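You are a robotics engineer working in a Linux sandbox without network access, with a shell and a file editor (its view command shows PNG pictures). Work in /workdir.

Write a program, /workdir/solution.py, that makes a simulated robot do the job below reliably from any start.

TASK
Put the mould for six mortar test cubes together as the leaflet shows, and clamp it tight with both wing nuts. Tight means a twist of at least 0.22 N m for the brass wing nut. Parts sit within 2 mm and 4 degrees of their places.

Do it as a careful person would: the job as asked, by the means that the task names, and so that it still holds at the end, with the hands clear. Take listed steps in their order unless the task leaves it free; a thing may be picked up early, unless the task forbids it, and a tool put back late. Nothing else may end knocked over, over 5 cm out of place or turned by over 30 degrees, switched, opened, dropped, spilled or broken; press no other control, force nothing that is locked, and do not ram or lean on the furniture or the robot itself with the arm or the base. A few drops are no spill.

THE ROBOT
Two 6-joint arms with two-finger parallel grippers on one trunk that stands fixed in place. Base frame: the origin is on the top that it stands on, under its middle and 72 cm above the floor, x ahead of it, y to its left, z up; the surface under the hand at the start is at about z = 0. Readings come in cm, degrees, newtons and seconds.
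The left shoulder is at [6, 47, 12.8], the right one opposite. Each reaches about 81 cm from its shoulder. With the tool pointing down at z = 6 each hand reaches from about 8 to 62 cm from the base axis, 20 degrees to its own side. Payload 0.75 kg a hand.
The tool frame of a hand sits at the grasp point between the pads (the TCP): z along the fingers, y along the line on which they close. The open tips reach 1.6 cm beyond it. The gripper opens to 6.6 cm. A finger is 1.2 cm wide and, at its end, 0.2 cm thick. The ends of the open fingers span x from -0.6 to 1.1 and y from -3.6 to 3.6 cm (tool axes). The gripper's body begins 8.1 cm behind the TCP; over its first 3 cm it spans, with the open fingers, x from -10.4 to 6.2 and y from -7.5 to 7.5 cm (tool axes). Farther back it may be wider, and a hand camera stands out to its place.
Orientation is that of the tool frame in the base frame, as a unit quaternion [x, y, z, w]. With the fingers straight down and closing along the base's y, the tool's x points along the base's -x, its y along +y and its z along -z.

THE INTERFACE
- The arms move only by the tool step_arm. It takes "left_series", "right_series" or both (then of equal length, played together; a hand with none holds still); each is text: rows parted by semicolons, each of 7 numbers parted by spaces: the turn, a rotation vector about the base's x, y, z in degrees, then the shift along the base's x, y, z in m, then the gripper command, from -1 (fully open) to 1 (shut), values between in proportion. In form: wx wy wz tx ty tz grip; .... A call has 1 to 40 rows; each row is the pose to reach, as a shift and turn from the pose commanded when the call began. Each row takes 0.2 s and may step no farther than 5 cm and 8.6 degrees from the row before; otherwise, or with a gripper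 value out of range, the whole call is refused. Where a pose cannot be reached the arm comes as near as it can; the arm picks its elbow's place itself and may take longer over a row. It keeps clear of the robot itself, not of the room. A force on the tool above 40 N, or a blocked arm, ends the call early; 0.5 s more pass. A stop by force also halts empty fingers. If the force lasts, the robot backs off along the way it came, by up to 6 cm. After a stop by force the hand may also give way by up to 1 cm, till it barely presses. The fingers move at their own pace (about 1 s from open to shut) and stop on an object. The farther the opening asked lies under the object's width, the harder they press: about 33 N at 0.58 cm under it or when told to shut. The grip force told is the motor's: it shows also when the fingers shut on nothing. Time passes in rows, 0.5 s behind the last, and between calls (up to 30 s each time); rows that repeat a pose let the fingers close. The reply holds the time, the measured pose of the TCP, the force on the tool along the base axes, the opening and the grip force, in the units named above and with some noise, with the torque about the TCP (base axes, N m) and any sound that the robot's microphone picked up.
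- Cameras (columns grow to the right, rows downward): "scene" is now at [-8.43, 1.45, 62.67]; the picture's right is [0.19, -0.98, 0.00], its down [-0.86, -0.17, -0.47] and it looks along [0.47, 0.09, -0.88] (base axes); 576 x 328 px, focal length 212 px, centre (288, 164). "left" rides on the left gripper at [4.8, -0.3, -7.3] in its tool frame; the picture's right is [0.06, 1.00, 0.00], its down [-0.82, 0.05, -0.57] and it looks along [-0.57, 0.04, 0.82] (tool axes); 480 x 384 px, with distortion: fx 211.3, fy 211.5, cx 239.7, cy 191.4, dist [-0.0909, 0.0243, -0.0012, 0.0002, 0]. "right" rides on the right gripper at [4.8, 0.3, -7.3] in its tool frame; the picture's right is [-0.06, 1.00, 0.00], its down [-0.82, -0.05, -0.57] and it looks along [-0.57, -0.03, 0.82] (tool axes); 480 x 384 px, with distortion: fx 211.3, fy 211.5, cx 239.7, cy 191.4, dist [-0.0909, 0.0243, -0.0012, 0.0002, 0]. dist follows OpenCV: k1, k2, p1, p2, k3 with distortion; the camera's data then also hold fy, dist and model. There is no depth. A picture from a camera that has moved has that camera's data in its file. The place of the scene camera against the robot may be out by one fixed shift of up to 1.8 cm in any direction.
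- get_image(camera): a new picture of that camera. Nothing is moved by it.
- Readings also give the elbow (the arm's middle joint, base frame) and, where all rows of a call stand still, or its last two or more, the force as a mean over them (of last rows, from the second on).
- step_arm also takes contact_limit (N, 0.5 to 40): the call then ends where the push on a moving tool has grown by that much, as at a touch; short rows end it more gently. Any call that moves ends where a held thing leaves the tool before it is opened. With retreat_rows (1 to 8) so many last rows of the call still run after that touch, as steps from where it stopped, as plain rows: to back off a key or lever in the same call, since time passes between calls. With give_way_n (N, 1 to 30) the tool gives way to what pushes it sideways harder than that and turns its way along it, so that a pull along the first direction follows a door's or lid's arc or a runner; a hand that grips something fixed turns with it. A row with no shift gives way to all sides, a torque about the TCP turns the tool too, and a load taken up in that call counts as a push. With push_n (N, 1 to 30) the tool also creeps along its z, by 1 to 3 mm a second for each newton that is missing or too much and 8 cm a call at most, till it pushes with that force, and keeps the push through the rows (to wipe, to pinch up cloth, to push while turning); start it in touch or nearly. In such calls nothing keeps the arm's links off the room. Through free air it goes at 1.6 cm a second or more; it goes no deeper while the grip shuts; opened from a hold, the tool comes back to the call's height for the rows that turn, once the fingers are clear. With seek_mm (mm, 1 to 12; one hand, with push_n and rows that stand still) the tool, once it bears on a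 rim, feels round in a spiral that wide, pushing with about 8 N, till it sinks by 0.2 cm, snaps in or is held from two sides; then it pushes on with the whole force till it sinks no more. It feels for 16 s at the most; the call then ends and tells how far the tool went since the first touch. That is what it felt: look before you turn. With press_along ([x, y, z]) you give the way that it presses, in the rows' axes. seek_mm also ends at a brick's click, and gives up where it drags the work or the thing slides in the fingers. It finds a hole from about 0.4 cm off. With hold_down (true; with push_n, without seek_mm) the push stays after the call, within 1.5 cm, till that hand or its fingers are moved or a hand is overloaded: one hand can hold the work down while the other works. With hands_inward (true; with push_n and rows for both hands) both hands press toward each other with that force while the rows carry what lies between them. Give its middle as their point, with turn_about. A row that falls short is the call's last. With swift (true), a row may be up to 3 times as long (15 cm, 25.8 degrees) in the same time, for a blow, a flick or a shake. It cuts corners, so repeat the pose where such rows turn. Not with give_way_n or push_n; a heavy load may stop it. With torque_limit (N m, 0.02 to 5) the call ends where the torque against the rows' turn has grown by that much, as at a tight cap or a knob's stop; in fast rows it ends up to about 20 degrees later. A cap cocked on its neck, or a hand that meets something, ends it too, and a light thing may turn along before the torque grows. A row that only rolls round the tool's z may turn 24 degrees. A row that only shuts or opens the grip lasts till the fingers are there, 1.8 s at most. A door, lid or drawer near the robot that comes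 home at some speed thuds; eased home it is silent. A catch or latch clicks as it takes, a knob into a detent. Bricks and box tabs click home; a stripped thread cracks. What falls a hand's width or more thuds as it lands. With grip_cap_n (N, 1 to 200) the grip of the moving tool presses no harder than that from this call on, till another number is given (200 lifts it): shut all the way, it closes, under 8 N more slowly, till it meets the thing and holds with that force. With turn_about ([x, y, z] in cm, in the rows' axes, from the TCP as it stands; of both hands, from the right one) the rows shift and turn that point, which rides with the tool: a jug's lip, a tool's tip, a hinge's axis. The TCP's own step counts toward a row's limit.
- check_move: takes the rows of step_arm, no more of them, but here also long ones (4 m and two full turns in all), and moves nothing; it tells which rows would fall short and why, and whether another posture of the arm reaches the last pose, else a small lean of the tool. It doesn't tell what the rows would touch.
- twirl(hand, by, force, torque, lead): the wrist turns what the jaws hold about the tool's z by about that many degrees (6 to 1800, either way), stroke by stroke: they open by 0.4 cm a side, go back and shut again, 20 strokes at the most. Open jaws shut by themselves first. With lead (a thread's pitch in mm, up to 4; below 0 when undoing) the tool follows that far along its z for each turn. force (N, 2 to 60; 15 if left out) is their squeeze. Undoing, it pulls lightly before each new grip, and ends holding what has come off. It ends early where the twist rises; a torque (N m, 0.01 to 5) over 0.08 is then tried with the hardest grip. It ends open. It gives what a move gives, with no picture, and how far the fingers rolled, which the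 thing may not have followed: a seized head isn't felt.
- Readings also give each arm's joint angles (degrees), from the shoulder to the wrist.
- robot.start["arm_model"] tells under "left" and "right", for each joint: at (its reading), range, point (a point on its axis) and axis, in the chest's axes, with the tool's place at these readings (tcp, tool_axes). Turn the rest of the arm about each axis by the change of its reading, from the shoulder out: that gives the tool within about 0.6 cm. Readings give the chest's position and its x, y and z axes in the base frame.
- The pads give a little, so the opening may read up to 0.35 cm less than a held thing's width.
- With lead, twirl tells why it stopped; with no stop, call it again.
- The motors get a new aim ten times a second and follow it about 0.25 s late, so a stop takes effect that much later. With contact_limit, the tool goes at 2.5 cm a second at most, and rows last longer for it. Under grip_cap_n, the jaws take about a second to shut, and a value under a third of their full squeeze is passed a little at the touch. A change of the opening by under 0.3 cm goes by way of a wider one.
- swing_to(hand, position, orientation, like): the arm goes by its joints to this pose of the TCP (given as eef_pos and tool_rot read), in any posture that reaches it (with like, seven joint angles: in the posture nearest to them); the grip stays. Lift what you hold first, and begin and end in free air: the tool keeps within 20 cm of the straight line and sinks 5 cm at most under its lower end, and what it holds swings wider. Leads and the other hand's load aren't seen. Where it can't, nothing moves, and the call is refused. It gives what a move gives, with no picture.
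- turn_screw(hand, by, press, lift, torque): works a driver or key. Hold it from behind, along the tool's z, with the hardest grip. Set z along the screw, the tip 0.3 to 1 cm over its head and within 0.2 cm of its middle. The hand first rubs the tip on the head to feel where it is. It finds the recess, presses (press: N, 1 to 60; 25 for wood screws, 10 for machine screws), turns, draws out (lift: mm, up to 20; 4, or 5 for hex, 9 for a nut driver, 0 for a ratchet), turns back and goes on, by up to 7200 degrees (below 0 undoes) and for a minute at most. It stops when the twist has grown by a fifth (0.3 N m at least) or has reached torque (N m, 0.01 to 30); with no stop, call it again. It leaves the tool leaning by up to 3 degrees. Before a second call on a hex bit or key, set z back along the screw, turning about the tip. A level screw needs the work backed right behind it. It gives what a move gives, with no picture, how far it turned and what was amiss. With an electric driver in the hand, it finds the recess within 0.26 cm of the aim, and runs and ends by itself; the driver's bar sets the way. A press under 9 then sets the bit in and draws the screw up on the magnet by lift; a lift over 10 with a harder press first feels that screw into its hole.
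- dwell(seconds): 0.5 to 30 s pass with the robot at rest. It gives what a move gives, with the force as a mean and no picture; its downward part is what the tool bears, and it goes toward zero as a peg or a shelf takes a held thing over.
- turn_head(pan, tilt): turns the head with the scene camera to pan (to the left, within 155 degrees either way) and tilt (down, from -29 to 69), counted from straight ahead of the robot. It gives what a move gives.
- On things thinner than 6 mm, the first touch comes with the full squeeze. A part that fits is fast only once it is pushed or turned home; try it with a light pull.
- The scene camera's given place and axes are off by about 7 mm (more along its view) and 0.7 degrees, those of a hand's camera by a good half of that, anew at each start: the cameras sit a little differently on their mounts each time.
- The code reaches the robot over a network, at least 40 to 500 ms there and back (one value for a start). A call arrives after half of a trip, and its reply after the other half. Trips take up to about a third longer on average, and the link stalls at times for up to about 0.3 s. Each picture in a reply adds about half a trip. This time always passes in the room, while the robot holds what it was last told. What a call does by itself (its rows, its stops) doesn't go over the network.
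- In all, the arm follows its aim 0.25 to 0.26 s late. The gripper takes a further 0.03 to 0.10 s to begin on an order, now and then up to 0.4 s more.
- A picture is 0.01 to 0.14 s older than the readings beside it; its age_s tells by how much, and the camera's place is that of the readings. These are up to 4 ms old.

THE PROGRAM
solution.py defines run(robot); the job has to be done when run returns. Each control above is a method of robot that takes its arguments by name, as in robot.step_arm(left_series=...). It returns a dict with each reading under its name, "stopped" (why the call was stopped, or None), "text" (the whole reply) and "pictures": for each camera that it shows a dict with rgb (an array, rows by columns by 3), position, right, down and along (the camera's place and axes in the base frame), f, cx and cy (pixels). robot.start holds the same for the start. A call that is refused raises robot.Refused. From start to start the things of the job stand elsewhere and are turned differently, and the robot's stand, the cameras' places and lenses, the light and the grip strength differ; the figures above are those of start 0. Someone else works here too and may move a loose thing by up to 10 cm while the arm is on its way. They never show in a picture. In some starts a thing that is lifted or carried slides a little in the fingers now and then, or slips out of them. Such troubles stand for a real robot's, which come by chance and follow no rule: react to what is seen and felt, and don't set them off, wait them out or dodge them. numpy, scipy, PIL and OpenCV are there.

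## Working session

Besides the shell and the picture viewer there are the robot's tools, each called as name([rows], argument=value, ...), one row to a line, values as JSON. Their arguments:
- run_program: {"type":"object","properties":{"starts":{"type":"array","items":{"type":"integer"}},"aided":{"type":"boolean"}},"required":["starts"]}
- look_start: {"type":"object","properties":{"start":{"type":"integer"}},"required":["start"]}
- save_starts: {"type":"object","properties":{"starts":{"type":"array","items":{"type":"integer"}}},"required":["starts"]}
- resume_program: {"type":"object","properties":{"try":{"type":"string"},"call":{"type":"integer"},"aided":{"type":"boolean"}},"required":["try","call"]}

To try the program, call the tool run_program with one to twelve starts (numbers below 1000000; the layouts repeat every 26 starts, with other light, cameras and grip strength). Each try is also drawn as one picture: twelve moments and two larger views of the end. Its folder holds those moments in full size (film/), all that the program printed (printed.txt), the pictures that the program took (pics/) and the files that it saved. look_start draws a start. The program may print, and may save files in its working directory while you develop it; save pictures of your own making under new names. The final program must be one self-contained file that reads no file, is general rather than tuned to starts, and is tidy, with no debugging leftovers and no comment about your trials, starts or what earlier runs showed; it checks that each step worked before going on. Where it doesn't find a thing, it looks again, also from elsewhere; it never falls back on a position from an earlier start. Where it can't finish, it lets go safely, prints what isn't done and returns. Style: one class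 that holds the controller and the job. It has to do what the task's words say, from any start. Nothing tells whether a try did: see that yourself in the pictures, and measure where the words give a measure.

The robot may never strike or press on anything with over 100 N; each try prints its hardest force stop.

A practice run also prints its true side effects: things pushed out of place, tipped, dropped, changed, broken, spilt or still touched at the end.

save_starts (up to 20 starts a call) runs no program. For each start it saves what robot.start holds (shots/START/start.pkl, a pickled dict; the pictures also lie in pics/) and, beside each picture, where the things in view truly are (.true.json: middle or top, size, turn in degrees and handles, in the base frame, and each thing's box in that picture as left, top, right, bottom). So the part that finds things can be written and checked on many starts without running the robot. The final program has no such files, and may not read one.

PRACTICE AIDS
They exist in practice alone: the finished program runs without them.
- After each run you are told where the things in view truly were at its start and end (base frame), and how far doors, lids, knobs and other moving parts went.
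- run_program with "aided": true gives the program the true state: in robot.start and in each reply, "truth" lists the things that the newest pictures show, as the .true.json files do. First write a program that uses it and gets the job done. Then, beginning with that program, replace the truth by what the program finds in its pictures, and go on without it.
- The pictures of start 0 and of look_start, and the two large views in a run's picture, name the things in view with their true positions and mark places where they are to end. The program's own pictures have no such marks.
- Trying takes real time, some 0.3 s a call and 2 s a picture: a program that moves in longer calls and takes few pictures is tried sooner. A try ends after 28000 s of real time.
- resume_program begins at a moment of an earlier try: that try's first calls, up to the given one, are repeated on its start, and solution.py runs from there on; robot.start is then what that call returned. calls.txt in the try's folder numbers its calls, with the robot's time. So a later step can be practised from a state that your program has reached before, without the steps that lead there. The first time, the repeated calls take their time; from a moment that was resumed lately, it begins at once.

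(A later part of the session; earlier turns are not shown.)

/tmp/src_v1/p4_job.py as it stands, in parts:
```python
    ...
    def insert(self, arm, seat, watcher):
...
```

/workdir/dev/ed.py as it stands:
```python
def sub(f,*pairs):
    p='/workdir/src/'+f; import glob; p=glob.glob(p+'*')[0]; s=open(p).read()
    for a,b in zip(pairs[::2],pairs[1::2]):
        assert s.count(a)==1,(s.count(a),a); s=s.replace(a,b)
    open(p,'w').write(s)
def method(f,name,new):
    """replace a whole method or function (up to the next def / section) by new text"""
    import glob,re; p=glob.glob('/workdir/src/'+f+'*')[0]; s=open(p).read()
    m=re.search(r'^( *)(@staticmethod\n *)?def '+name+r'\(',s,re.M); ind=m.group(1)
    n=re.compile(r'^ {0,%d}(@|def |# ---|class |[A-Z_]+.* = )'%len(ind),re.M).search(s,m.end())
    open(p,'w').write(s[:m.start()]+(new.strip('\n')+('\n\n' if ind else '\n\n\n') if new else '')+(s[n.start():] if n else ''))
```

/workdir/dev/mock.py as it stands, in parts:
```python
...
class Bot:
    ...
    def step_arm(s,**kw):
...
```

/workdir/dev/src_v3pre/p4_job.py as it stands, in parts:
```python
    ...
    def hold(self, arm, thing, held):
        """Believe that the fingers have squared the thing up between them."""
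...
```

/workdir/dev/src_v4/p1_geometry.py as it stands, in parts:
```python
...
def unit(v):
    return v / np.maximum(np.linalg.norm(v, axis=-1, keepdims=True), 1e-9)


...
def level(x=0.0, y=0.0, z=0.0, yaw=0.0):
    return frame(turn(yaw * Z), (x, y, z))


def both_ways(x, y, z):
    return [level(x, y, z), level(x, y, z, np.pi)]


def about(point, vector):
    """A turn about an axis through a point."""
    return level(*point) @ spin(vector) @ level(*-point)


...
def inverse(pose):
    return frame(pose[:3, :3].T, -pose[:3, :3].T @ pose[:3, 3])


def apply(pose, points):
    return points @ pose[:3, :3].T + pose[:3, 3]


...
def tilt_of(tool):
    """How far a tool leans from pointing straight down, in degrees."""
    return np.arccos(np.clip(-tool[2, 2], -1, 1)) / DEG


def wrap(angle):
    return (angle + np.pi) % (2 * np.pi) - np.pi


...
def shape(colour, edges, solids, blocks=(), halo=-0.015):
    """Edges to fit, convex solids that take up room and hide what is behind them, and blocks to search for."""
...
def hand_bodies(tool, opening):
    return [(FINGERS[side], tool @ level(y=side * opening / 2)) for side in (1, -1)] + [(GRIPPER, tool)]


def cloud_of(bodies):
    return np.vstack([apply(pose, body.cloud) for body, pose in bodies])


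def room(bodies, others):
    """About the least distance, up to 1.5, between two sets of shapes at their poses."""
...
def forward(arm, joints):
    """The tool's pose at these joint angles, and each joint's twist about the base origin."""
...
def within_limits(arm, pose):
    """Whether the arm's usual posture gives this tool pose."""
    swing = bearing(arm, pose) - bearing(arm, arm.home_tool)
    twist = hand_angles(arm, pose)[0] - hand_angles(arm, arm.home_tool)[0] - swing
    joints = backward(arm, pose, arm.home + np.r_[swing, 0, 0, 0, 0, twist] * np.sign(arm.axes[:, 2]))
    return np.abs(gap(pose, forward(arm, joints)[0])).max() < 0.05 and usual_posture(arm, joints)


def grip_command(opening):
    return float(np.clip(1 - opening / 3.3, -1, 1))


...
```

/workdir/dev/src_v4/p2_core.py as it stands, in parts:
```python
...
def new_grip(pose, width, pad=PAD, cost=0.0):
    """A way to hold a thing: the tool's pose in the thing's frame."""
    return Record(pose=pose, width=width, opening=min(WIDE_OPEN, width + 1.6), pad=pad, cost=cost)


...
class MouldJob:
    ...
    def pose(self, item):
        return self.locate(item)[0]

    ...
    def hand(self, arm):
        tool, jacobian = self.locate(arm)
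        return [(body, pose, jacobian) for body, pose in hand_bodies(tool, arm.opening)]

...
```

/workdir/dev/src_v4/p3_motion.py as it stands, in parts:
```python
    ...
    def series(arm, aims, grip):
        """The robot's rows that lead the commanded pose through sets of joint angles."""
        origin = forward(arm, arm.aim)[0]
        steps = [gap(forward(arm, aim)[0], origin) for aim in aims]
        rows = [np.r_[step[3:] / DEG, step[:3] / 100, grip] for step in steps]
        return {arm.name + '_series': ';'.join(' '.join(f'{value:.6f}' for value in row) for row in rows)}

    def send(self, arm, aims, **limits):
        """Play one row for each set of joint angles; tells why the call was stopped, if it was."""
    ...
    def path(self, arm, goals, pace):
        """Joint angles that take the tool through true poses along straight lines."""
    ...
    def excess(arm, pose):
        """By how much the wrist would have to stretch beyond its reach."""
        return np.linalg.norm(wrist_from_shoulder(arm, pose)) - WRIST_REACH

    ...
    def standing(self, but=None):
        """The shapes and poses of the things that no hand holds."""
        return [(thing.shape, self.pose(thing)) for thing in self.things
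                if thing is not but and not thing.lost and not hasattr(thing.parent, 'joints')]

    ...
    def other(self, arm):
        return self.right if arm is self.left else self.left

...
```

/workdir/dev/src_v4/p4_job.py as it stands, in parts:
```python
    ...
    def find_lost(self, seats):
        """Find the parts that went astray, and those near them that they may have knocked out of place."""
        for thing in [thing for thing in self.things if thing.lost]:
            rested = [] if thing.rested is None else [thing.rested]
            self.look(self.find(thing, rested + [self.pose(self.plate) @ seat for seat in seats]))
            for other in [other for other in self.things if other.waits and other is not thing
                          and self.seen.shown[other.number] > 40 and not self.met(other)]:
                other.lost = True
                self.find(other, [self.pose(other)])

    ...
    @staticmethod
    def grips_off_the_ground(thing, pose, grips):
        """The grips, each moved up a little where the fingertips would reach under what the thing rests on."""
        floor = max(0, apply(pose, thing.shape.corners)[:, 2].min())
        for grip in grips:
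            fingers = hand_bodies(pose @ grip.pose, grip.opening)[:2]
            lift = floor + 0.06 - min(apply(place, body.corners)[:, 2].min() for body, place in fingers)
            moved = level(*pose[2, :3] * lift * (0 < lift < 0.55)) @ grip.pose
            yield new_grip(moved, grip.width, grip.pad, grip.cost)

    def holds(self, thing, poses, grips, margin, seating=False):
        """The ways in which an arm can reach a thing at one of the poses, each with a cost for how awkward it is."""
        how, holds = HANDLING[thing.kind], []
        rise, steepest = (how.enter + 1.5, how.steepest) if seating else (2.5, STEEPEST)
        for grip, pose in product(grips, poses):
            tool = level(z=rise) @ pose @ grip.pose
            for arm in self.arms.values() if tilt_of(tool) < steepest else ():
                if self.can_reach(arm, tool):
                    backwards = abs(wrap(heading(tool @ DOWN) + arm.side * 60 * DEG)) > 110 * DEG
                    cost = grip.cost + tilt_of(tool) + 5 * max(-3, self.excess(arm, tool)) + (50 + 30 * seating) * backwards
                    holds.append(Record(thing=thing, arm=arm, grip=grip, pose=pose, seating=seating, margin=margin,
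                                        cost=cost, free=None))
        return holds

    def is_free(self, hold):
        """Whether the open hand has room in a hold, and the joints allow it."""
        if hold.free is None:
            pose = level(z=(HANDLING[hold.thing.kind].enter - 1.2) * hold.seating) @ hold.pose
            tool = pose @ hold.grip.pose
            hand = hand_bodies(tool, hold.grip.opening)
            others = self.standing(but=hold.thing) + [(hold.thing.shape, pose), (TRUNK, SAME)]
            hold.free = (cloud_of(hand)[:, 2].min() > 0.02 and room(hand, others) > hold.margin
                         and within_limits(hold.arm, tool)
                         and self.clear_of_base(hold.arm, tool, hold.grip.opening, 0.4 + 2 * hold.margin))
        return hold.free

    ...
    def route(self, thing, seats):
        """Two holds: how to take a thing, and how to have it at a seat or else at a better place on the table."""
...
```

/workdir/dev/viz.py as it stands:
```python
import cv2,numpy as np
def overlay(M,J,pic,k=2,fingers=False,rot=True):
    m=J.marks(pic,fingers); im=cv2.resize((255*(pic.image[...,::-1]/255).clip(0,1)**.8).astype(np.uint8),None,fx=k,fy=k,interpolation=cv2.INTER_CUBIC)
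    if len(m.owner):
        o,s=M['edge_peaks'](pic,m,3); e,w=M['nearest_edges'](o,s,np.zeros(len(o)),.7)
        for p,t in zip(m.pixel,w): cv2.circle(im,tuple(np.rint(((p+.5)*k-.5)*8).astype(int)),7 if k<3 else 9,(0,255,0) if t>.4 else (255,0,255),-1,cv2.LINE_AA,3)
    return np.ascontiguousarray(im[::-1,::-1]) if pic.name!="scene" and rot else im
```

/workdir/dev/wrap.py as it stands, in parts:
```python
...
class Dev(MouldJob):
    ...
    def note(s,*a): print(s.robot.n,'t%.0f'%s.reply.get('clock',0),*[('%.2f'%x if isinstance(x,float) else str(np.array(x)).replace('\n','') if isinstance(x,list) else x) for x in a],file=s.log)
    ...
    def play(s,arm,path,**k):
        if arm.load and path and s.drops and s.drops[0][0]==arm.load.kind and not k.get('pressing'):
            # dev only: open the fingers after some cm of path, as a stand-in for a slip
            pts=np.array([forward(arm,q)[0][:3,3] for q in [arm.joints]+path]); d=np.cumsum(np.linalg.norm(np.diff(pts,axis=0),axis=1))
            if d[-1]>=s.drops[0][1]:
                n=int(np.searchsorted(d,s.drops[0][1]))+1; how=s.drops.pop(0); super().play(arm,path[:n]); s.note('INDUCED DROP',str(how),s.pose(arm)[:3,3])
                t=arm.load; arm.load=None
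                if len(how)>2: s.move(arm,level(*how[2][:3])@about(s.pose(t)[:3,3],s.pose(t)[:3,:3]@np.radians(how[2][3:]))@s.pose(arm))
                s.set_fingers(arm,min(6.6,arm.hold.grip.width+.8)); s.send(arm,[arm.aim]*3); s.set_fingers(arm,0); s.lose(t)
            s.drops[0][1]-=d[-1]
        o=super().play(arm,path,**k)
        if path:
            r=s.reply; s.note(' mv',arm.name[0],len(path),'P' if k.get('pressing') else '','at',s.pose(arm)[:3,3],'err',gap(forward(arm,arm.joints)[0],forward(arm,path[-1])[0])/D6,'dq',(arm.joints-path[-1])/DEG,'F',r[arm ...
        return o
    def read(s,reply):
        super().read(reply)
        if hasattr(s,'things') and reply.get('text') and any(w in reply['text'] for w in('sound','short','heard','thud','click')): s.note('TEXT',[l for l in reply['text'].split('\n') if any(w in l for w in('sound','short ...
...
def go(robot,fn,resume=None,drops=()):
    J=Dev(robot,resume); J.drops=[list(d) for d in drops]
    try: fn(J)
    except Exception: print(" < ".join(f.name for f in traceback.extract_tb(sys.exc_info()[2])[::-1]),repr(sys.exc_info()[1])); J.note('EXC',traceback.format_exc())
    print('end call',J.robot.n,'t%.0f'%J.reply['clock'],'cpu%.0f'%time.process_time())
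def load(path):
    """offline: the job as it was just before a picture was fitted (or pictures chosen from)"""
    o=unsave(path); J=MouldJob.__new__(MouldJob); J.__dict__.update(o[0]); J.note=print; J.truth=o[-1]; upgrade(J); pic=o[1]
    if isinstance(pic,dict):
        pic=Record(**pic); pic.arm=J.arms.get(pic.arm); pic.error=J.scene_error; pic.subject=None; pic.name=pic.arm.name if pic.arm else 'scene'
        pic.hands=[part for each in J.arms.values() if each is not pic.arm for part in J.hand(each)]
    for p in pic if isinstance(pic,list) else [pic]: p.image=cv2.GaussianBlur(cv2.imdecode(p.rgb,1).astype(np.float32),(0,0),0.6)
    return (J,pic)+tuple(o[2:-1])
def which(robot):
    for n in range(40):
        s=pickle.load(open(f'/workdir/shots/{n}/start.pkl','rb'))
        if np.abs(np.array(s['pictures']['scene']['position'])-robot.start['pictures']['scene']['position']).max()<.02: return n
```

View /workdir/pics/b.png

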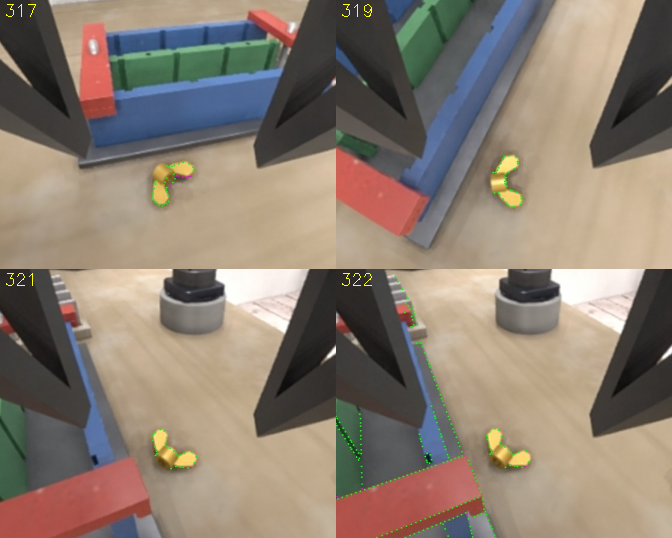

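```bash
cd /workdir; cat > /tmp/e.py <<'E'
from ed import *
method('p4','grips_off_the_ground','''
    @staticmethod
    def grips_off_the_ground(thing, pose, grips):
        """The grips, with fingertips that are near what the thing rests on set just over it."""
        floor = max(0, apply(pose, thing.shape.corners)[:, 2].min())
        for grip in grips:
            tool = pose @ grip.pose
            if thing.kind == 'nut' and abs(tool[2, 1]) < 0.4:
                tool = about(apply(tool, grip.pad), np.cross(tool[:3, 1], unit(tool[:3, 1] * (1, 1, 0)))) @ tool
            fingers = hand_bodies(tool, grip.opening)[:2]
            lift = floor + 0.06 - min(apply(place, body.corners)[:, 2].min() for body, place in fingers)
            tool = level(z=lift * (-0.4 * (grip.cost > 0) < lift < 0.55)) @ tool
            yield new_grip(inverse(pose) @ tool, grip.width, grip.pad, grip.cost)
''')
sub('p4',"self.seen.shown[other.number] > 40 and not self.met(other)]:","self.seen.shown[other.number] > 40 and self.seen.support[other.number] < 0.5]:")
E
PYTHONPATH=dev python3 /tmp/e.py; cat > /tmp/a.py <<'E'
import sys; sys.path.insert(0,'dev')
from wrap import *
J,pic,_,_=load('runs/026_start15/ov/0322.pkl'); thing=J.things[15]
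S,spic,_,_=load('runs/026_start15/ov/0327.pkl'); J.look=lambda arm:spic
J.clear_of_base=lambda *a:True
how=HANDLING[thing.kind]; pose=J.pose(thing); seats=both_ways(0,-STUD_Y,7)+both_ways(0,STUD_Y,7); goals=[J.pose(J.plate)@s for s in seats]
moved=list(J.grips_off_the_ground(thing,pose,how.usual+how.other))
st=J.holds(thing,[pose],moved,.2); print(len(st))
for h in st:
    T=h.pose@h.grip.pose; hand=hand_bodies(T,h.grip.opening)
    if h.grip.cost<=10 and h.arm is J.left: print(h.arm.name,'%.0f'%tilt_of(T),h.grip.width,h.grip.pose[:3,2],T[:3,0],'%.2f'%cloud_of(hand)[:,2].min(),'own %.2f'%room(hand,[(thing.shape,pose)]),'oth %.2f'%room(hand,J.standing(but=thing)),within_limits(h.arm,T),J.is_free(h))
t0=time.time(); r=J.route(thing,seats); print(time.time()-t0)
for h in r or (): print(h.arm.name,tilt_of(h.pose@h.grip.pose),h.seating,h.pose,h.grip.pose)
E
python3 /tmp/a.py
```

```text
45
left 53 4.0 [-0.16 -0.48 -0.86] [0.53 0.28 0.80] -2.35 own 0.75 oth 0.73 True False
left 52 4.0 [-0.16 -0.69  0.71] [ 0.55  0.28 -0.79] 0.06 own 0.70 oth -4.10 True False
left 47 4.0 [-0.18 -0.74  0.65] [ 0.61  0.31 -0.73] 0.06 own 0.70 oth -2.99 True False
left 42 4.0 [-0.20 -0.79  0.58] [ 0.66  0.34 -0.67] 0.06 own 0.68 oth -2.34 True False
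left 37 4.0 [-0.21 -0.84  0.50] [ 0.71  0.36 -0.60] 0.06 own 0.68 oth -1.70 True False
left 32 4.0 [-0.22 -0.88  0.43] [ 0.76  0.39 -0.53] 0.06 own 0.69 oth -1.29 True False
left 27 4.0 [-0.24 -0.91  0.35] [ 0.79  0.41 -0.45] 0.06 own 0.69 oth -1.40 True False
left 22 4.0 [-0.25 -0.93  0.26] [ 0.83  0.42 -0.37] 0.06 own 0.70 oth -1.19 True False
left 17 4.0 [-0.25 -0.95  0.18] [ 0.85  0.44 -0.29] 0.06 own 0.72 oth -1.09 True False
left 12 4.0 [-0.26 -0.96  0.09] [ 0.87  0.45 -0.20] 0.06 own 0.70 oth -0.84 True False
left 7 4.0 [-0.26 -0.96  0.00] [ 0.88  0.45 -0.12] 0.06 own 0.71 oth -0.40 True False
left 2 4.0 [-0.26 -0.96 -0.08] [ 0.89  0.46 -0.03] 0.06 own 0.71 oth 0.04 True False
left 3 4.0 [-0.26 -0.95 -0.17] [0.89 0.46 0.06] 0.06 own 0.72 oth 0.45 True True
left 8 4.0 [-0.26 -0.93 -0.25] [0.88 0.45 0.14] 0.06 own 0.71 oth 0.71 True True
left 13 4.0 [-0.26 -0.91 -0.34] [0.87 0.45 0.23] 0.06 own 0.68 oth 1.09 True True
left 18 4.0 [-0.25 -0.87 -0.42] [0.84 0.43 0.31] 0.06 own 0.68 oth 1.12 True True
left 23 4.0 [-0.24 -0.83 -0.50] [0.82 0.42 0.39] 0.06 own 0.69 oth 1.16 True True
left 28 4.0 [-0.23 -0.79 -0.57] [0.78 0.40 0.47] 0.06 own 0.68 oth 1.14 True True
left 33 4.0 [-0.22 -0.74 -0.64] [0.74 0.38 0.55] 0.06 own 0.66 oth 1.19 True True
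left 38 4.0 [-0.21 -0.68 -0.70] [0.70 0.36 0.62] 0.06 own 0.68 oth 1.24 True True
left 43 4.0 [-0.19 -0.62 -0.76] [0.65 0.33 0.68] 0.06 own 0.69 oth 1.25 True True
left 48 4.0 [-0.18 -0.55 -0.82] [0.59 0.31 0.75] -1.14 own 0.69 oth 1.20 True False
left 53 4.0 [-0.16 -0.48 -0.86] [0.53 0.28 0.80] -2.35 own 0.69 oth 1.18 True False
left 52 4.0 [-0.16 -0.69  0.71] [-0.55 -0.28  0.79] -2.00 own 0.70 oth -2.55 True False
left 47 4.0 [-0.18 -0.74  0.65] [-0.61 -0.31  0.73] -0.78 own 0.68 oth -2.49 True False
left 42 4.0 [-0.20 -0.79  0.58] [-0.66 -0.34  0.67] 0.06 own 0.68 oth -2.49 True False
left 37 4.0 [-0.21 -0.84  0.50] [-0.71 -0.36  0.60] 0.06 own 0.68 oth -2.49 True False
left 32 4.0 [-0.22 -0.88  0.43] [-0.76 -0.39  0.53] 0.06 own 0.71 oth -2.28 True False
left 27 4.0 [-0.24 -0.91  0.35] [-0.79 -0.41  0.45] 0.06 own 0.71 oth -1.93 True False
left 22 4.0 [-0.25 -0.93  0.26] [-0.83 -0.42  0.37] 0.06 own 0.69 oth -1.34 True False
left 17 4.0 [-0.25 -0.95  0.18] [-0.85 -0.44  0.29] 0.06 own 0.72 oth -0.82 True False
left 12 4.0 [-0.26 -0.96  0.09] [-0.87 -0.45  0.20] 0.06 own 0.73 oth -0.47 True False
left 7 4.0 [-0.26 -0.96  0.00] [-0.88 -0.45  0.12] 0.06 own 0.73 oth -0.07 True False
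left 2 4.0 [-0.26 -0.96 -0.08] [-0.89 -0.46  0.03] 0.06 own 0.71 oth 0.35 True True
left 3 4.0 [-0.26 -0.95 -0.17] [-0.89 -0.46 -0.06] 0.06 own 0.68 oth 0.70 True True
left 8 4.0 [-0.26 -0.93 -0.25] [-0.88 -0.45 -0.14] 0.06 own 0.69 oth 1.14 True True
left 13 4.0 [-0.26 -0.91 -0.34] [-0.87 -0.45 -0.23] 0.06 own 0.71 oth 1.22 True True
left 18 4.0 [-0.25 -0.87 -0.42] [-0.84 -0.43 -0.31] 0.06 own 0.71 oth 1.26 True True
left 23 4.0 [-0.24 -0.83 -0.50] [-0.82 -0.42 -0.39] 0.06 own 0.67 oth 1.28 True True
left 28 4.0 [-0.23 -0.79 -0.57] [-0.78 -0.40 -0.47] 0.06 own 0.66 oth 1.29 True True
left 33 4.0 [-0.22 -0.74 -0.64] [-0.74 -0.38 -0.55] 0.06 own 0.68 oth 1.32 True True
left 38 4.0 [-0.21 -0.68 -0.70] [-0.70 -0.36 -0.62] 0.06 own 0.69 oth 1.29 True True
left 43 4.0 [-0.19 -0.62 -0.76] [-0.65 -0.33 -0.68] 0.06 own 0.66 oth 1.22 True True
left 48 4.0 [-0.18 -0.55 -0.82] [-0.59 -0.31 -0.75] 0.06 own 0.66 oth 1.21 True False
left 53 4.0 [-0.16 -0.48 -0.86] [-0.53 -0.28 -0.80] 0.06 own 0.66 oth 1.23 True False
8.106990337371826
left 8.228025752886168 False [[ 0.44 -0.02 -0.90 16.06]
 [-0.86  0.29 -0.43 21.11]
 [ 0.27  0.96  0.11  0.57]
 [ 0.00  0.00  0.00  1.00]] [[ 0.04  0.96 -0.26  0.22]
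 [ 0.25 -0.26 -0.93  0.76]
 [-0.97 -0.03 -0.25  2.19]
 [ 0.00  0.00  0.00  1.00]]
left 51.37009621857211 False [[ 0.00 -0.91  0.42 12.00]
 [ 1.00  0.00 -0.00 10.00]
 [ 0.00  0.42  0.91  0.32]
 [ 0.00  0.00  0.00  1.00]] [[ 0.04  0.96 -0.26  0.22]
 [ 0.25 -0.26 -0.93  0.76]
 [-0.97 -0.03 -0.25  2.19]
 [ 0.00  0.00  0.00  1.00]]
```

```bash
cd /workdir; cat > /tmp/e.py <<'E'
from ed import *
sub('p4',"hold.free = (cloud_of(hand)[:, 2].min() > 0.02 and room(hand, others) > hold.margin\n                         and within_limits(hold.arm, tool)\n",
"hold.free = (cloud_of(hand)[:, 2].min() > 0.02 and cloud_of(hand[2:])[:, 2].min() > 0.8\n                         and room(hand, others) > hold.margin and within_limits(hold.arm, tool)\n",
"""                    cost = grip.cost + tilt_of(tool) + 5 * max(-3, self.excess(arm, tool)) + (50 + 30 * seating) * backwards
""","""                    cost = (grip.cost + tilt_of(tool) + 2 * max(0, tilt_of(tool) - 35)
                            + 5 * max(-3, self.excess(arm, tool)) + (50 + 30 * seating) * backwards)
""")
s=open('/workdir/dev/wrap.py').read()
s=s.replace("""s.drops[0][0]==arm.load.kind and not k.get('pressing'):""","""s.drops[0][0]==arm.load.kind and not k.get('pressing') and len(s.drops[0])>2:""")
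s=s.replace("""    def read(s,reply):
""","""    def send(s,arm,aims,**k):
        # dev only: (kind, cm) or (kind, cm, ) opens the fingers on the move, as a stand-in for a slip
        if arm.load and s.drops and len(s.drops[0])==2 and s.drops[0][0] in (arm.load.kind,arm.load.number):
            pts=np.array([forward(arm,q)[0][:3,3] for q in [arm.aim]+list(aims)]); d=np.cumsum(np.linalg.norm(np.diff(pts,axis=0),axis=1))
            if d[-1]>=s.drops[0][1] and len(aims)>8:
                n=min(int(np.searchsorted(d,s.drops[0][1])),len(aims)-3); how=s.drops.pop(0); aims=aims[:n+3]; key=arm.name+'_series'
                a=s.series(arm,aims,1.0)[key].split(';'); b=s.series(arm,aims,grip_command(arm.hold.grip.width+.7))[key].split(';')
                s.read(s.robot.step_arm(**{key:';'.join(a[:n]+b[n:]+b[-1:]*2)})); arm.aim=aims[-1]; s.note('INDUCED DROP',str(how),s.pose(arm)[:3,3]); print('induced',how[0])
                return super().send(arm,[arm.aim]*6)
            s.drops[0][1]-=d[-1]
        return super().send(arm,aims,**k)
    def read(s,reply):
""")
s=s.replace("def which(robot):","def which_start(): return int(os.getcwd().split('start')[-1]) if 'start' in os.getcwd() else os.getcwd()\ndef which(robot):")
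open('/workdir/dev/wrap.py','w').write(s)
E
PYTHONPATH=dev python3 /tmp/e.py; cat > solution.py <<'E'
import sys; sys.path.insert(0,'/workdir/dev')
from wrap import *
S={27:[('middle wall',12),('nut',12)],29:[('outer wall',9),('yoke',25)],30:[('partition',14),('nut',20)],31:[('outer wall',20),('partition',9)],
   34:[('middle wall',22),('yoke',35)],37:[('partition',22),('nut',9)],38:[('middle wall',9),('partition',28)],15:[('nut',8,(4,-3,-3,50,0,0))]}
def run(robot):
    n=which(robot); print(n,which_start()); go(robot,lambda J:J.run(),drops=S[n])
E
```

```text
(no output)
```

run_program(starts=[27,29,30,31,34,37,38,15], aided=true)

```text
start 27: the program ran to its end; ended at 1793 s after 915 calls; force stops 0; side effects: none; picture: runs/027_start27/film.png
truly, at the start (base frame, cm): mould base middle [20.7, -1.4, 4.1], turned -90.0 degrees; outer mould wall middle [24.0, 27.5, 2.5], turned -90.0 degrees; outer mould wall middle [39.0, 18.4, 2.5], turned -97.0 degrees; middle mould wall middle [27.9, 32.7, 2.5], turned -89.0 degrees; mould partition middle [19.2, -18.7, 2.9], turned -90.0 degrees; mould partition middle [19.2, -22.9, 2.9], turned -90.0 degrees; mould partition middle [19.2, -27.1, 2.9], turned -90.0 degrees; mould partition middle [19.2, -31.3, 2.9], turned -90.0 degrees; mould partition middle [27.8, -18.7, 2.9], turned -90.0 degrees; mould partition middle [27.8, -22.9, 2.9], turned -90.0 degrees; mould partition middle [27.8, -27.1, 2.9], turned -90.0 degrees; mould partition middle [27.8, -31.3, 2.9], turned -90.0 degrees; mould yoke middle [21.1, -36.4, 0.9], turned -94.0 degrees; mould yoke middle [25.2, -47.5, 0.9], turned -101.0 degrees; brass wing nut middle [10.4, 20.7, 1.2], turned -127.0 degrees; brass wing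 nut middle [4.6, 19.2, 1.2], turned -126.0 degrees
truly, at the end (base frame, cm): mould base middle [20.7, -1.4, 4.1], turned -90.0 degrees; outer mould wall middle [14.5, -1.3, 3.5], turned -90.0 degrees; outer mould wall middle [26.9, -1.3, 3.5], turned 90.0 degrees; middle mould wall middle [20.7, -1.3, 3.5], turned -90.0 degrees; mould partition middle [23.7, 7.1, 3.5], turned -89.0 degrees; mould partition middle [23.9, 1.5, 3.5], turned -90.0 degrees; mould partition middle [23.9, -4.1, 3.5], turned -90.0 degrees; mould partition middle [23.9, -9.7, 3.5], turned -90.0 degrees; mould partition middle [17.6, 7.1, 3.5], turned -90.0 degrees; mould partition middle [17.7, 1.5, 3.5], turned -90.0 degrees; mould partition middle [17.7, -4.2, 3.5], turned -90.0 degrees; mould partition middle [17.8, -9.7, 3.5], turned -90.0 degrees; mould yoke middle [20.7, 9.4, 6.1], turned 90.0 degrees; mould yoke middle [20.8, -12.2, 6.1], turned -90.0 degrees; brass wing nut middle [20.6, 9.4, 8.1], turned 137.0 degrees; brass wing nut middle [20.8, -12.2, 8.1], turned 139.0 degrees
27 27
induced middle wall
41 lost middle wall send
induced nut
559 lost nut send
The mould is put together and both wing nuts are tight.
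end call 915 t1793 cpu326

start 29: the program ran to its end; ended at 1648 s after 856 calls; force stops 0; side effects: none; picture: runs/027_start29/film.png
truly, at the start (base frame, cm): mould base middle [26.0, -0.3, 4.1], turned -81.0 degrees; outer mould wall middle [21.9, 30.3, 2.5], turned -92.0 degrees; outer mould wall middle [37.4, 28.4, 2.5], turned -88.0 degrees; middle mould wall middle [31.0, 33.8, 2.5], turned -107.0 degrees; mould partition middle [19.2, -18.7, 2.9], turned -90.0 degrees; mould partition middle [19.2, -22.9, 2.9], turned -90.0 degrees; mould partition middle [19.2, -27.1, 2.9], turned -90.0 degrees; mould partition middle [19.2, -31.3, 2.9], turned -90.0 degrees; mould partition middle [27.8, -18.7, 2.9], turned -90.0 degrees; mould partition middle [27.8, -22.9, 2.9], turned -90.0 degrees; mould partition middle [27.8, -27.1, 2.9], turned -90.0 degrees; mould partition middle [27.8, -31.3, 2.9], turned -90.0 degrees; mould yoke middle [20.7, -38.1, 0.9], turned -94.0 degrees; mould yoke middle [37.5, -44.0, 0.9], turned -80.0 degrees; brass wing nut middle [10.4, 8.6, 1.2], turned -56.0 degrees; brass wing nut middle [6.7, 20.5, 1.2], turned -82.0 degrees
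truly, at the end (base frame, cm): mould base middle [26.0, -0.3, 4.1], turned -81.0 degrees; outer mould wall middle [32.1, 0.6, 3.5], turned 99.0 degrees; outer mould wall middle [19.9, -1.3, 3.5], turned -81.0 degrees; middle mould wall middle [26.0, -0.3, 3.5], turned -81.0 degrees; mould partition middle [27.8, 8.5, 3.5], turned -82.0 degrees; mould partition middle [28.6, 2.9, 3.5], turned -81.0 degrees; mould partition middle [29.5, -2.6, 3.5], turned -81.0 degrees; mould partition middle [30.4, -8.1, 3.5], turned -81.0 degrees; mould partition middle [21.5, 7.4, 3.5], turned -81.0 degrees; mould partition middle [22.5, 1.9, 3.5], turned -81.0 degrees; mould partition middle [23.4, -3.6, 3.5], turned -81.0 degrees; mould partition middle [24.3, -9.1, 3.5], turned -81.0 degrees; mould yoke middle [24.3, 10.4, 6.1], turned 100.0 degrees; mould yoke middle [27.7, -11.0, 6.1], turned -81.0 degrees; brass wing nut middle [24.3, 10.4, 8.1], turned 133.0 degrees; brass wing nut middle [27.7, -11.0, 8.1], turned 153.0 degrees
29 29
induced outer wall
71 lost outer wall send
induced yoke
437 lost yoke send
The mould is put together and both wing nuts are tight.
end call 856 t1648 cpu319

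start 30: the program ran to its end; ended at 1755 s after 844 calls; force stops 0; side effects: none; picture: runs/027_start30/film.png
truly, at the start (base frame, cm): mould base middle [25.5, 10.5, 4.1], turned -99.0 degrees; outer mould wall middle [41.5, 35.2, 2.5], turned -89.0 degrees; outer mould wall middle [29.2, 41.5, 2.5], turned -104.0 degrees; middle mould wall middle [45.7, 29.1, 2.5], turned -90.0 degrees; mould partition middle [24.2, -8.7, 2.9], turned -90.0 degrees; mould partition middle [24.2, -12.9, 2.9], turned -90.0 degrees; mould partition middle [24.2, -17.1, 2.9], turned -90.0 degrees; mould partition middle [24.2, -21.3, 2.9], turned -90.0 degrees; mould partition middle [32.8, -8.7, 2.9], turned -90.0 degrees; mould partition middle [32.8, -12.9, 2.9], turned -90.0 degrees; mould partition middle [32.8, -17.1, 2.9], turned -90.0 degrees; mould partition middle [32.8, -21.3, 2.9], turned -90.0 degrees; mould yoke middle [32.3, -27.2, 0.9], turned -88.0 degrees; mould yoke middle [35.0, -33.5, 0.9], turned -82.0 degrees; brass wing nut middle [12.4, 26.2, 1.2], turned -73.0 degrees; brass wing nut middle [21.0, 40.8, 1.2], turned -127.0 degrees
truly, at the end (base frame, cm): mould base middle [25.5, 10.5, 4.1], turned -99.0 degrees; outer mould wall middle [19.4, 11.5, 3.5], turned -99.0 degrees; outer mould wall middle [31.6, 9.5, 3.5], turned 81.0 degrees; middle mould wall middle [25.5, 10.4, 3.5], turned -99.0 degrees; mould partition middle [29.9, 18.3, 3.5], turned -99.0 degrees; mould partition middle [29.0, 12.8, 3.5], turned -99.0 degrees; mould partition middle [28.1, 7.2, 3.5], turned -99.0 degrees; mould partition middle [27.3, 1.7, 3.5], turned -99.0 degrees; mould partition middle [23.9, 19.3, 3.5], turned -100.0 degrees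; mould partition middle [23.0, 13.7, 3.5], turned -99.0 degrees; mould partition middle [22.1, 8.2, 3.5], turned -100.0 degrees; mould partition middle [21.2, 2.7, 3.5], turned -99.0 degrees; mould yoke middle [27.2, 21.2, 6.1], turned 77.0 degrees; mould yoke middle [23.7, -0.2, 6.1], turned -100.0 degrees; brass wing nut middle [23.8, -0.2, 8.1], turned 126.0 degrees; brass wing nut middle [27.2, 21.1, 8.1], turned 127.0 degrees
30 30
induced partition
140 lost partition send
induced nut
525 lost nut send
The mould is put together and both wing nuts are tight.
end call 844 t1755 cpu299

start 31: the program ran to its end; ended at 1820 s after 905 calls; force stops 0; side effects: none; picture: runs/027_start31/film.png
truly, at the start (base frame, cm): mould base middle [30.4, 0.2, 4.1], turned -103.0 degrees; outer mould wall middle [25.8, 29.6, 2.5], turned -93.0 degrees; outer mould wall middle [32.7, 29.2, 2.5], turned -89.0 degrees; middle mould wall middle [44.8, 27.6, 2.5], turned -60.0 degrees; mould partition middle [24.2, -18.7, 2.9], turned -90.0 degrees; mould partition middle [24.2, -22.9, 2.9], turned -90.0 degrees; mould partition middle [24.2, -27.1, 2.9], turned -90.0 degrees; mould partition middle [24.2, -31.3, 2.9], turned -90.0 degrees; mould partition middle [32.8, -18.7, 2.9], turned -90.0 degrees; mould partition middle [32.8, -22.9, 2.9], turned -90.0 degrees; mould partition middle [32.8, -27.1, 2.9], turned -90.0 degrees; mould partition middle [32.8, -31.3, 2.9], turned -90.0 degrees; mould yoke middle [28.0, -38.1, 0.9], turned -84.0 degrees; mould yoke middle [24.7, -45.7, 0.9], turned -113.0 degrees; brass wing nut middle [15.5, 17.0, 1.2], turned -118.0 degrees; brass wing nut middle [10.3, 21.4, 1.2], turned -99.0 degrees
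truly, at the end (base frame, cm): mould base middle [30.4, 0.2, 4.1], turned -103.0 degrees; outer mould wall middle [36.5, -1.2, 3.5], turned 77.0 degrees; outer mould wall middle [24.4, 1.6, 3.5], turned -103.0 degrees; middle mould wall middle [30.4, 0.1, 3.5], turned -102.0 degrees; mould partition middle [35.1, 7.7, 3.5], turned -103.0 degrees; mould partition middle [34.0, 2.2, 3.5], turned -103.0 degrees; mould partition middle [32.7, -3.3, 3.5], turned -103.0 degrees; mould partition middle [31.7, -8.8, 3.7], turned 77.0 degrees; mould partition middle [29.2, 9.0, 3.5], turned -103.0 degrees; mould partition middle [28.0, 3.6, 3.5], turned -103.0 degrees; mould partition middle [26.8, -1.9, 3.5], turned -103.0 degrees; mould partition middle [25.5, -7.4, 3.5], turned -103.0 degrees; mould yoke middle [32.8, 10.8, 6.1], turned 78.0 degrees; mould yoke middle [28.1, -10.3, 6.1], turned -103.0 degrees; brass wing nut middle [28.0, -10.4, 8.1], turned 125.0 degrees; brass wing nut middle [32.7, 10.7, 8.1], turned -103.0 degrees
31 31
induced outer wall
72 lost outer wall send
induced partition
166 lost partition send
497 lost yoke take
602 lost nut expect
The mould is put together and both wing nuts are tight.
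end call 905 t1820 cpu386

start 34: the program ran to its end; ended at 1910 s after 851 calls; force stops 0; side effects: none; picture: runs/027_start34/film.png
truly, at the start (base frame, cm): mould base middle [26.8, 4.1, 4.1], turned -96.0 degrees; outer mould wall middle [22.8, 34.9, 2.5], turned -92.0 degrees; outer mould wall middle [27.1, 34.9, 2.5], turned -95.0 degrees; middle mould wall middle [34.3, 31.9, 2.5], turned -104.0 degrees; mould partition middle [19.2, -13.7, 2.9], turned -90.0 degrees; mould partition middle [19.2, -17.9, 2.9], turned -90.0 degrees; mould partition middle [19.2, -22.1, 2.9], turned -90.0 degrees; mould partition middle [19.2, -26.3, 2.9], turned -90.0 degrees; mould partition middle [27.8, -13.7, 2.9], turned -90.0 degrees; mould partition middle [27.8, -17.9, 2.9], turned -90.0 degrees; mould partition middle [27.8, -22.1, 2.9], turned -90.0 degrees; mould partition middle [27.8, -26.3, 2.9], turned -90.0 degrees; mould yoke middle [29.0, -32.2, 0.9], turned -89.0 degrees; mould yoke middle [24.0, -38.4, 0.9], turned -99.0 degrees; brass wing nut middle [13.6, 16.5, 1.2], turned -67.0 degrees; brass wing nut middle [7.2, 27.2, 1.2], turned -87.0 degrees
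truly, at the end (base frame, cm): mould base middle [26.8, 4.1, 4.1], turned -96.0 degrees; outer mould wall middle [33.0, 3.5, 3.5], turned 84.0 degrees; outer mould wall middle [20.7, 4.8, 3.5], turned -96.0 degrees; middle mould wall middle [26.8, 4.1, 3.5], turned -96.0 degrees; mould partition middle [30.8, 12.2, 3.5], turned -96.0 degrees; mould partition middle [30.2, 6.6, 3.5], turned -96.0 degrees; mould partition middle [29.7, 1.0, 3.5], turned -96.0 degrees; mould partition middle [29.1, -4.6, 3.5], turned -96.0 degrees; mould partition middle [24.7, 12.8, 3.5], turned -96.0 degrees; mould partition middle [24.0, 7.3, 3.5], turned -96.0 degrees; mould partition middle [23.4, 1.7, 3.5], turned -96.0 degrees; mould partition middle [22.9, -3.9, 3.5], turned -96.0 degrees; mould yoke middle [27.9, 14.8, 6.1], turned 84.0 degrees; mould yoke middle [25.8, -6.7, 6.1], turned -96.0 degrees; brass wing nut middle [25.7, -6.6, 8.1], turned -51.0 degrees; brass wing nut middle [27.9, 14.8, 8.1], turned 134.0 degrees
34 34
induced middle wall
41 lost middle wall send
induced yoke
438 lost yoke send
The mould is put together and both wing nuts are tight.
end call 851 t1909 cpu305

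start 37: the program ran to its end; ended at 1729 s after 813 calls; force stops 0; side effects: none; picture: runs/027_start37/film.png
truly, at the start (base frame, cm): mould base middle [29.1, 11.7, 4.1], turned -88.0 degrees; outer mould wall middle [27.5, 39.5, 2.5], turned -96.0 degrees; outer mould wall middle [32.7, 39.4, 2.5], turned -92.0 degrees; middle mould wall middle [50.6, 34.8, 2.5], turned -96.0 degrees; mould partition middle [24.2, -8.7, 2.9], turned -90.0 degrees; mould partition middle [24.2, -12.9, 2.9], turned -90.0 degrees; mould partition middle [24.2, -17.1, 2.9], turned -90.0 degrees; mould partition middle [24.2, -21.3, 2.9], turned -90.0 degrees; mould partition middle [32.8, -8.7, 2.9], turned -90.0 degrees; mould partition middle [32.8, -12.9, 2.9], turned -90.0 degrees; mould partition middle [32.8, -17.1, 2.9], turned -90.0 degrees; mould partition middle [32.8, -21.3, 2.9], turned -90.0 degrees; mould yoke middle [23.4, -28.0, 0.9], turned -85.0 degrees; mould yoke middle [27.2, -37.0, 0.9], turned -94.0 degrees; brass wing nut middle [17.8, 28.1, 1.2], turned -91.0 degrees; brass wing nut middle [20.4, 33.9, 1.2], turned -108.0 degrees
truly, at the end (base frame, cm): mould base middle [29.1, 11.7, 4.1], turned -88.0 degrees; outer mould wall middle [35.3, 12.0, 3.5], turned 92.0 degrees; outer mould wall middle [22.9, 11.6, 3.5], turned -88.0 degrees; middle mould wall middle [29.0, 11.8, 3.5], turned -88.0 degrees; mould partition middle [31.9, 20.3, 3.5], turned -88.0 degrees; mould partition middle [32.1, 14.7, 3.5], turned -88.0 degrees; mould partition middle [32.3, 9.1, 3.5], turned -88.0 degrees; mould partition middle [32.4, 3.4, 3.5], turned -88.0 degrees; mould partition middle [25.7, 20.1, 3.5], turned -88.0 degrees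; mould partition middle [25.9, 14.5, 3.5], turned -88.0 degrees; mould partition middle [26.0, 8.8, 3.5], turned -88.0 degrees; mould partition middle [26.2, 3.2, 3.5], turned -88.0 degrees; mould yoke middle [28.7, 22.5, 6.1], turned 92.0 degrees; mould yoke middle [29.4, 1.0, 6.1], turned -88.0 degrees; brass wing nut middle [28.7, 22.5, 8.1], turned 142.0 degrees; brass wing nut middle [29.4, 0.9, 8.1], turned 140.0 degrees
37 37
induced partition
140 lost partition send
induced nut
534 lost nut send
The mould is put together and both wing nuts are tight.
end call 813 t1728 cpu316

start 38: the program ran to its end; ended at 627 s after 271 calls; force stops 0; side effects: none; picture: runs/027_start38/film.png
truly, at the start (base frame, cm): mould base middle [25.2, -0.4, 4.1], turned -86.0 degrees; outer mould wall middle [12.9, 22.5, 2.5], turned -87.0 degrees; outer mould wall middle [26.8, 29.7, 2.5], turned -93.0 degrees; middle mould wall middle [35.8, 24.9, 2.5], turned -82.0 degrees; mould partition middle [19.2, -18.7, 2.9], turned -90.0 degrees; mould partition middle [19.2, -22.9, 2.9], turned -90.0 degrees; mould partition middle [19.2, -27.1, 2.9], turned -90.0 degrees; mould partition middle [19.2, -31.3, 2.9], turned -90.0 degrees; mould partition middle [27.8, -18.7, 2.9], turned -90.0 degrees; mould partition middle [27.8, -22.9, 2.9], turned -90.0 degrees; mould partition middle [27.8, -27.1, 2.9], turned -90.0 degrees; mould partition middle [27.8, -31.3, 2.9], turned -90.0 degrees; mould yoke middle [33.6, -37.3, 0.9], turned -85.0 degrees; mould yoke middle [31.7, -47.1, 0.9], turned -67.0 degrees; brass wing nut middle [9.1, 8.6, 1.2], turned -94.0 degrees; brass wing nut middle [20.9, 21.3, 1.2], turned -60.0 degrees
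truly, at the end (base frame, cm): mould base middle [25.2, -0.4, 4.1], turned -86.0 degrees; outer mould wall middle [31.4, -0.1, 3.5], turned 94.0 degrees; outer mould wall middle [19.0, -0.9, 3.5], turned -86.0 degrees; middle mould wall middle [25.2, -0.4, 3.5], turned 94.0 degrees; mould partition middle [19.2, -18.7, 2.9], turned -90.0 degrees; mould partition middle [19.2, -22.9, 2.9], turned -90.0 degrees; mould partition middle [19.2, -27.1, 2.9], turned -90.0 degrees; mould partition middle [12.4, 0.1, 2.5], turned 0.0 degrees; mould partition middle [27.8, -18.7, 2.9], turned -90.0 degrees; mould partition middle [27.8, -22.9, 2.9], turned -90.0 degrees; mould partition middle [27.8, -27.1, 2.9], turned -90.0 degrees; mould partition middle [27.8, -31.3, 2.9], turned -90.0 degrees; mould yoke middle [33.6, -37.3, 0.9], turned -85.0 degrees; mould yoke middle [31.7, -47.1, 0.9], turned -67.0 degrees; brass wing nut middle [9.1, 8.6, 1.2], turned -94.0 degrees; brass wing nut middle [20.9, 21.3, 1.2], turned -60.0 degrees
38 38
induced middle wall
41 lost middle wall send
induced partition
196 lost partition send
Stopped, as the left arm was stopped on its way: it fell short. Not done: the partitions, the yokes, the wing nuts.
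end call 271 t627 cpu150

start 15: the program ran to its end; ended at 1868 s after 933 calls; force stops 0; side effects: none; picture: runs/027_start15/film.png
truly, at the start (base frame, cm): mould base middle [26.0, 13.5, 4.1], turned -94.0 degrees; outer mould wall middle [25.3, 47.3, 2.5], turned -90.0 degrees; outer mould wall middle [40.6, 40.9, 2.5], turned -79.0 degrees; middle mould wall middle [32.0, 46.3, 2.5], turned -94.0 degrees; mould partition middle [19.2, -3.7, 2.9], turned -90.0 degrees; mould partition middle [19.2, -7.9, 2.9], turned -90.0 degrees; mould partition middle [19.2, -12.1, 2.9], turned -90.0 degrees; mould partition middle [19.2, -16.3, 2.9], turned -90.0 degrees; mould partition middle [27.8, -3.7, 2.9], turned -90.0 degrees; mould partition middle [27.8, -7.9, 2.9], turned -90.0 degrees; mould partition middle [27.8, -12.1, 2.9], turned -90.0 degrees; mould partition middle [27.8, -16.3, 2.9], turned -90.0 degrees; mould yoke middle [38.3, -23.6, 0.9], turned -93.0 degrees; mould yoke middle [17.5, -30.6, 0.9], turned -52.0 degrees; brass wing nut middle [13.2, 24.2, 1.2], turned -69.0 degrees; brass wing nut middle [3.7, 31.1, 1.2], turned -65.0 degrees
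truly, at the end (base frame, cm): mould base middle [26.0, 13.5, 4.1], turned -94.0 degrees; outer mould wall middle [32.2, 13.1, 3.5], turned 86.0 degrees; outer mould wall middle [19.9, 14.0, 3.5], turned -94.0 degrees; middle mould wall middle [26.0, 13.5, 3.5], turned -94.0 degrees; mould partition middle [29.6, 21.7, 3.5], turned -94.0 degrees; mould partition middle [29.2, 16.1, 3.5], turned -94.0 degrees; mould partition middle [28.8, 10.5, 3.5], turned -95.0 degrees; mould partition middle [28.5, 5.0, 3.5], turned -94.0 degrees; mould partition middle [23.5, 22.1, 3.5], turned -94.0 degrees; mould partition middle [23.1, 16.5, 3.5], turned -94.0 degrees; mould partition middle [22.8, 11.0, 3.5], turned -94.0 degrees; mould partition middle [22.4, 5.4, 3.5], turned -94.0 degrees; mould yoke middle [26.8, 24.3, 6.1], turned 86.0 degrees; mould yoke middle [25.2, 2.7, 6.1], turned -102.0 degrees; brass wing nut middle [26.7, 24.3, 8.1], turned 87.0 degrees; brass wing nut middle [25.3, 2.8, 8.1], turned -76.0 degrees
15 15
270 lost partition send
536 lost nut play
654 lost nut expect
The mould is put together and both wing nuts are tight.
end call 933 t1868 cpu381
```

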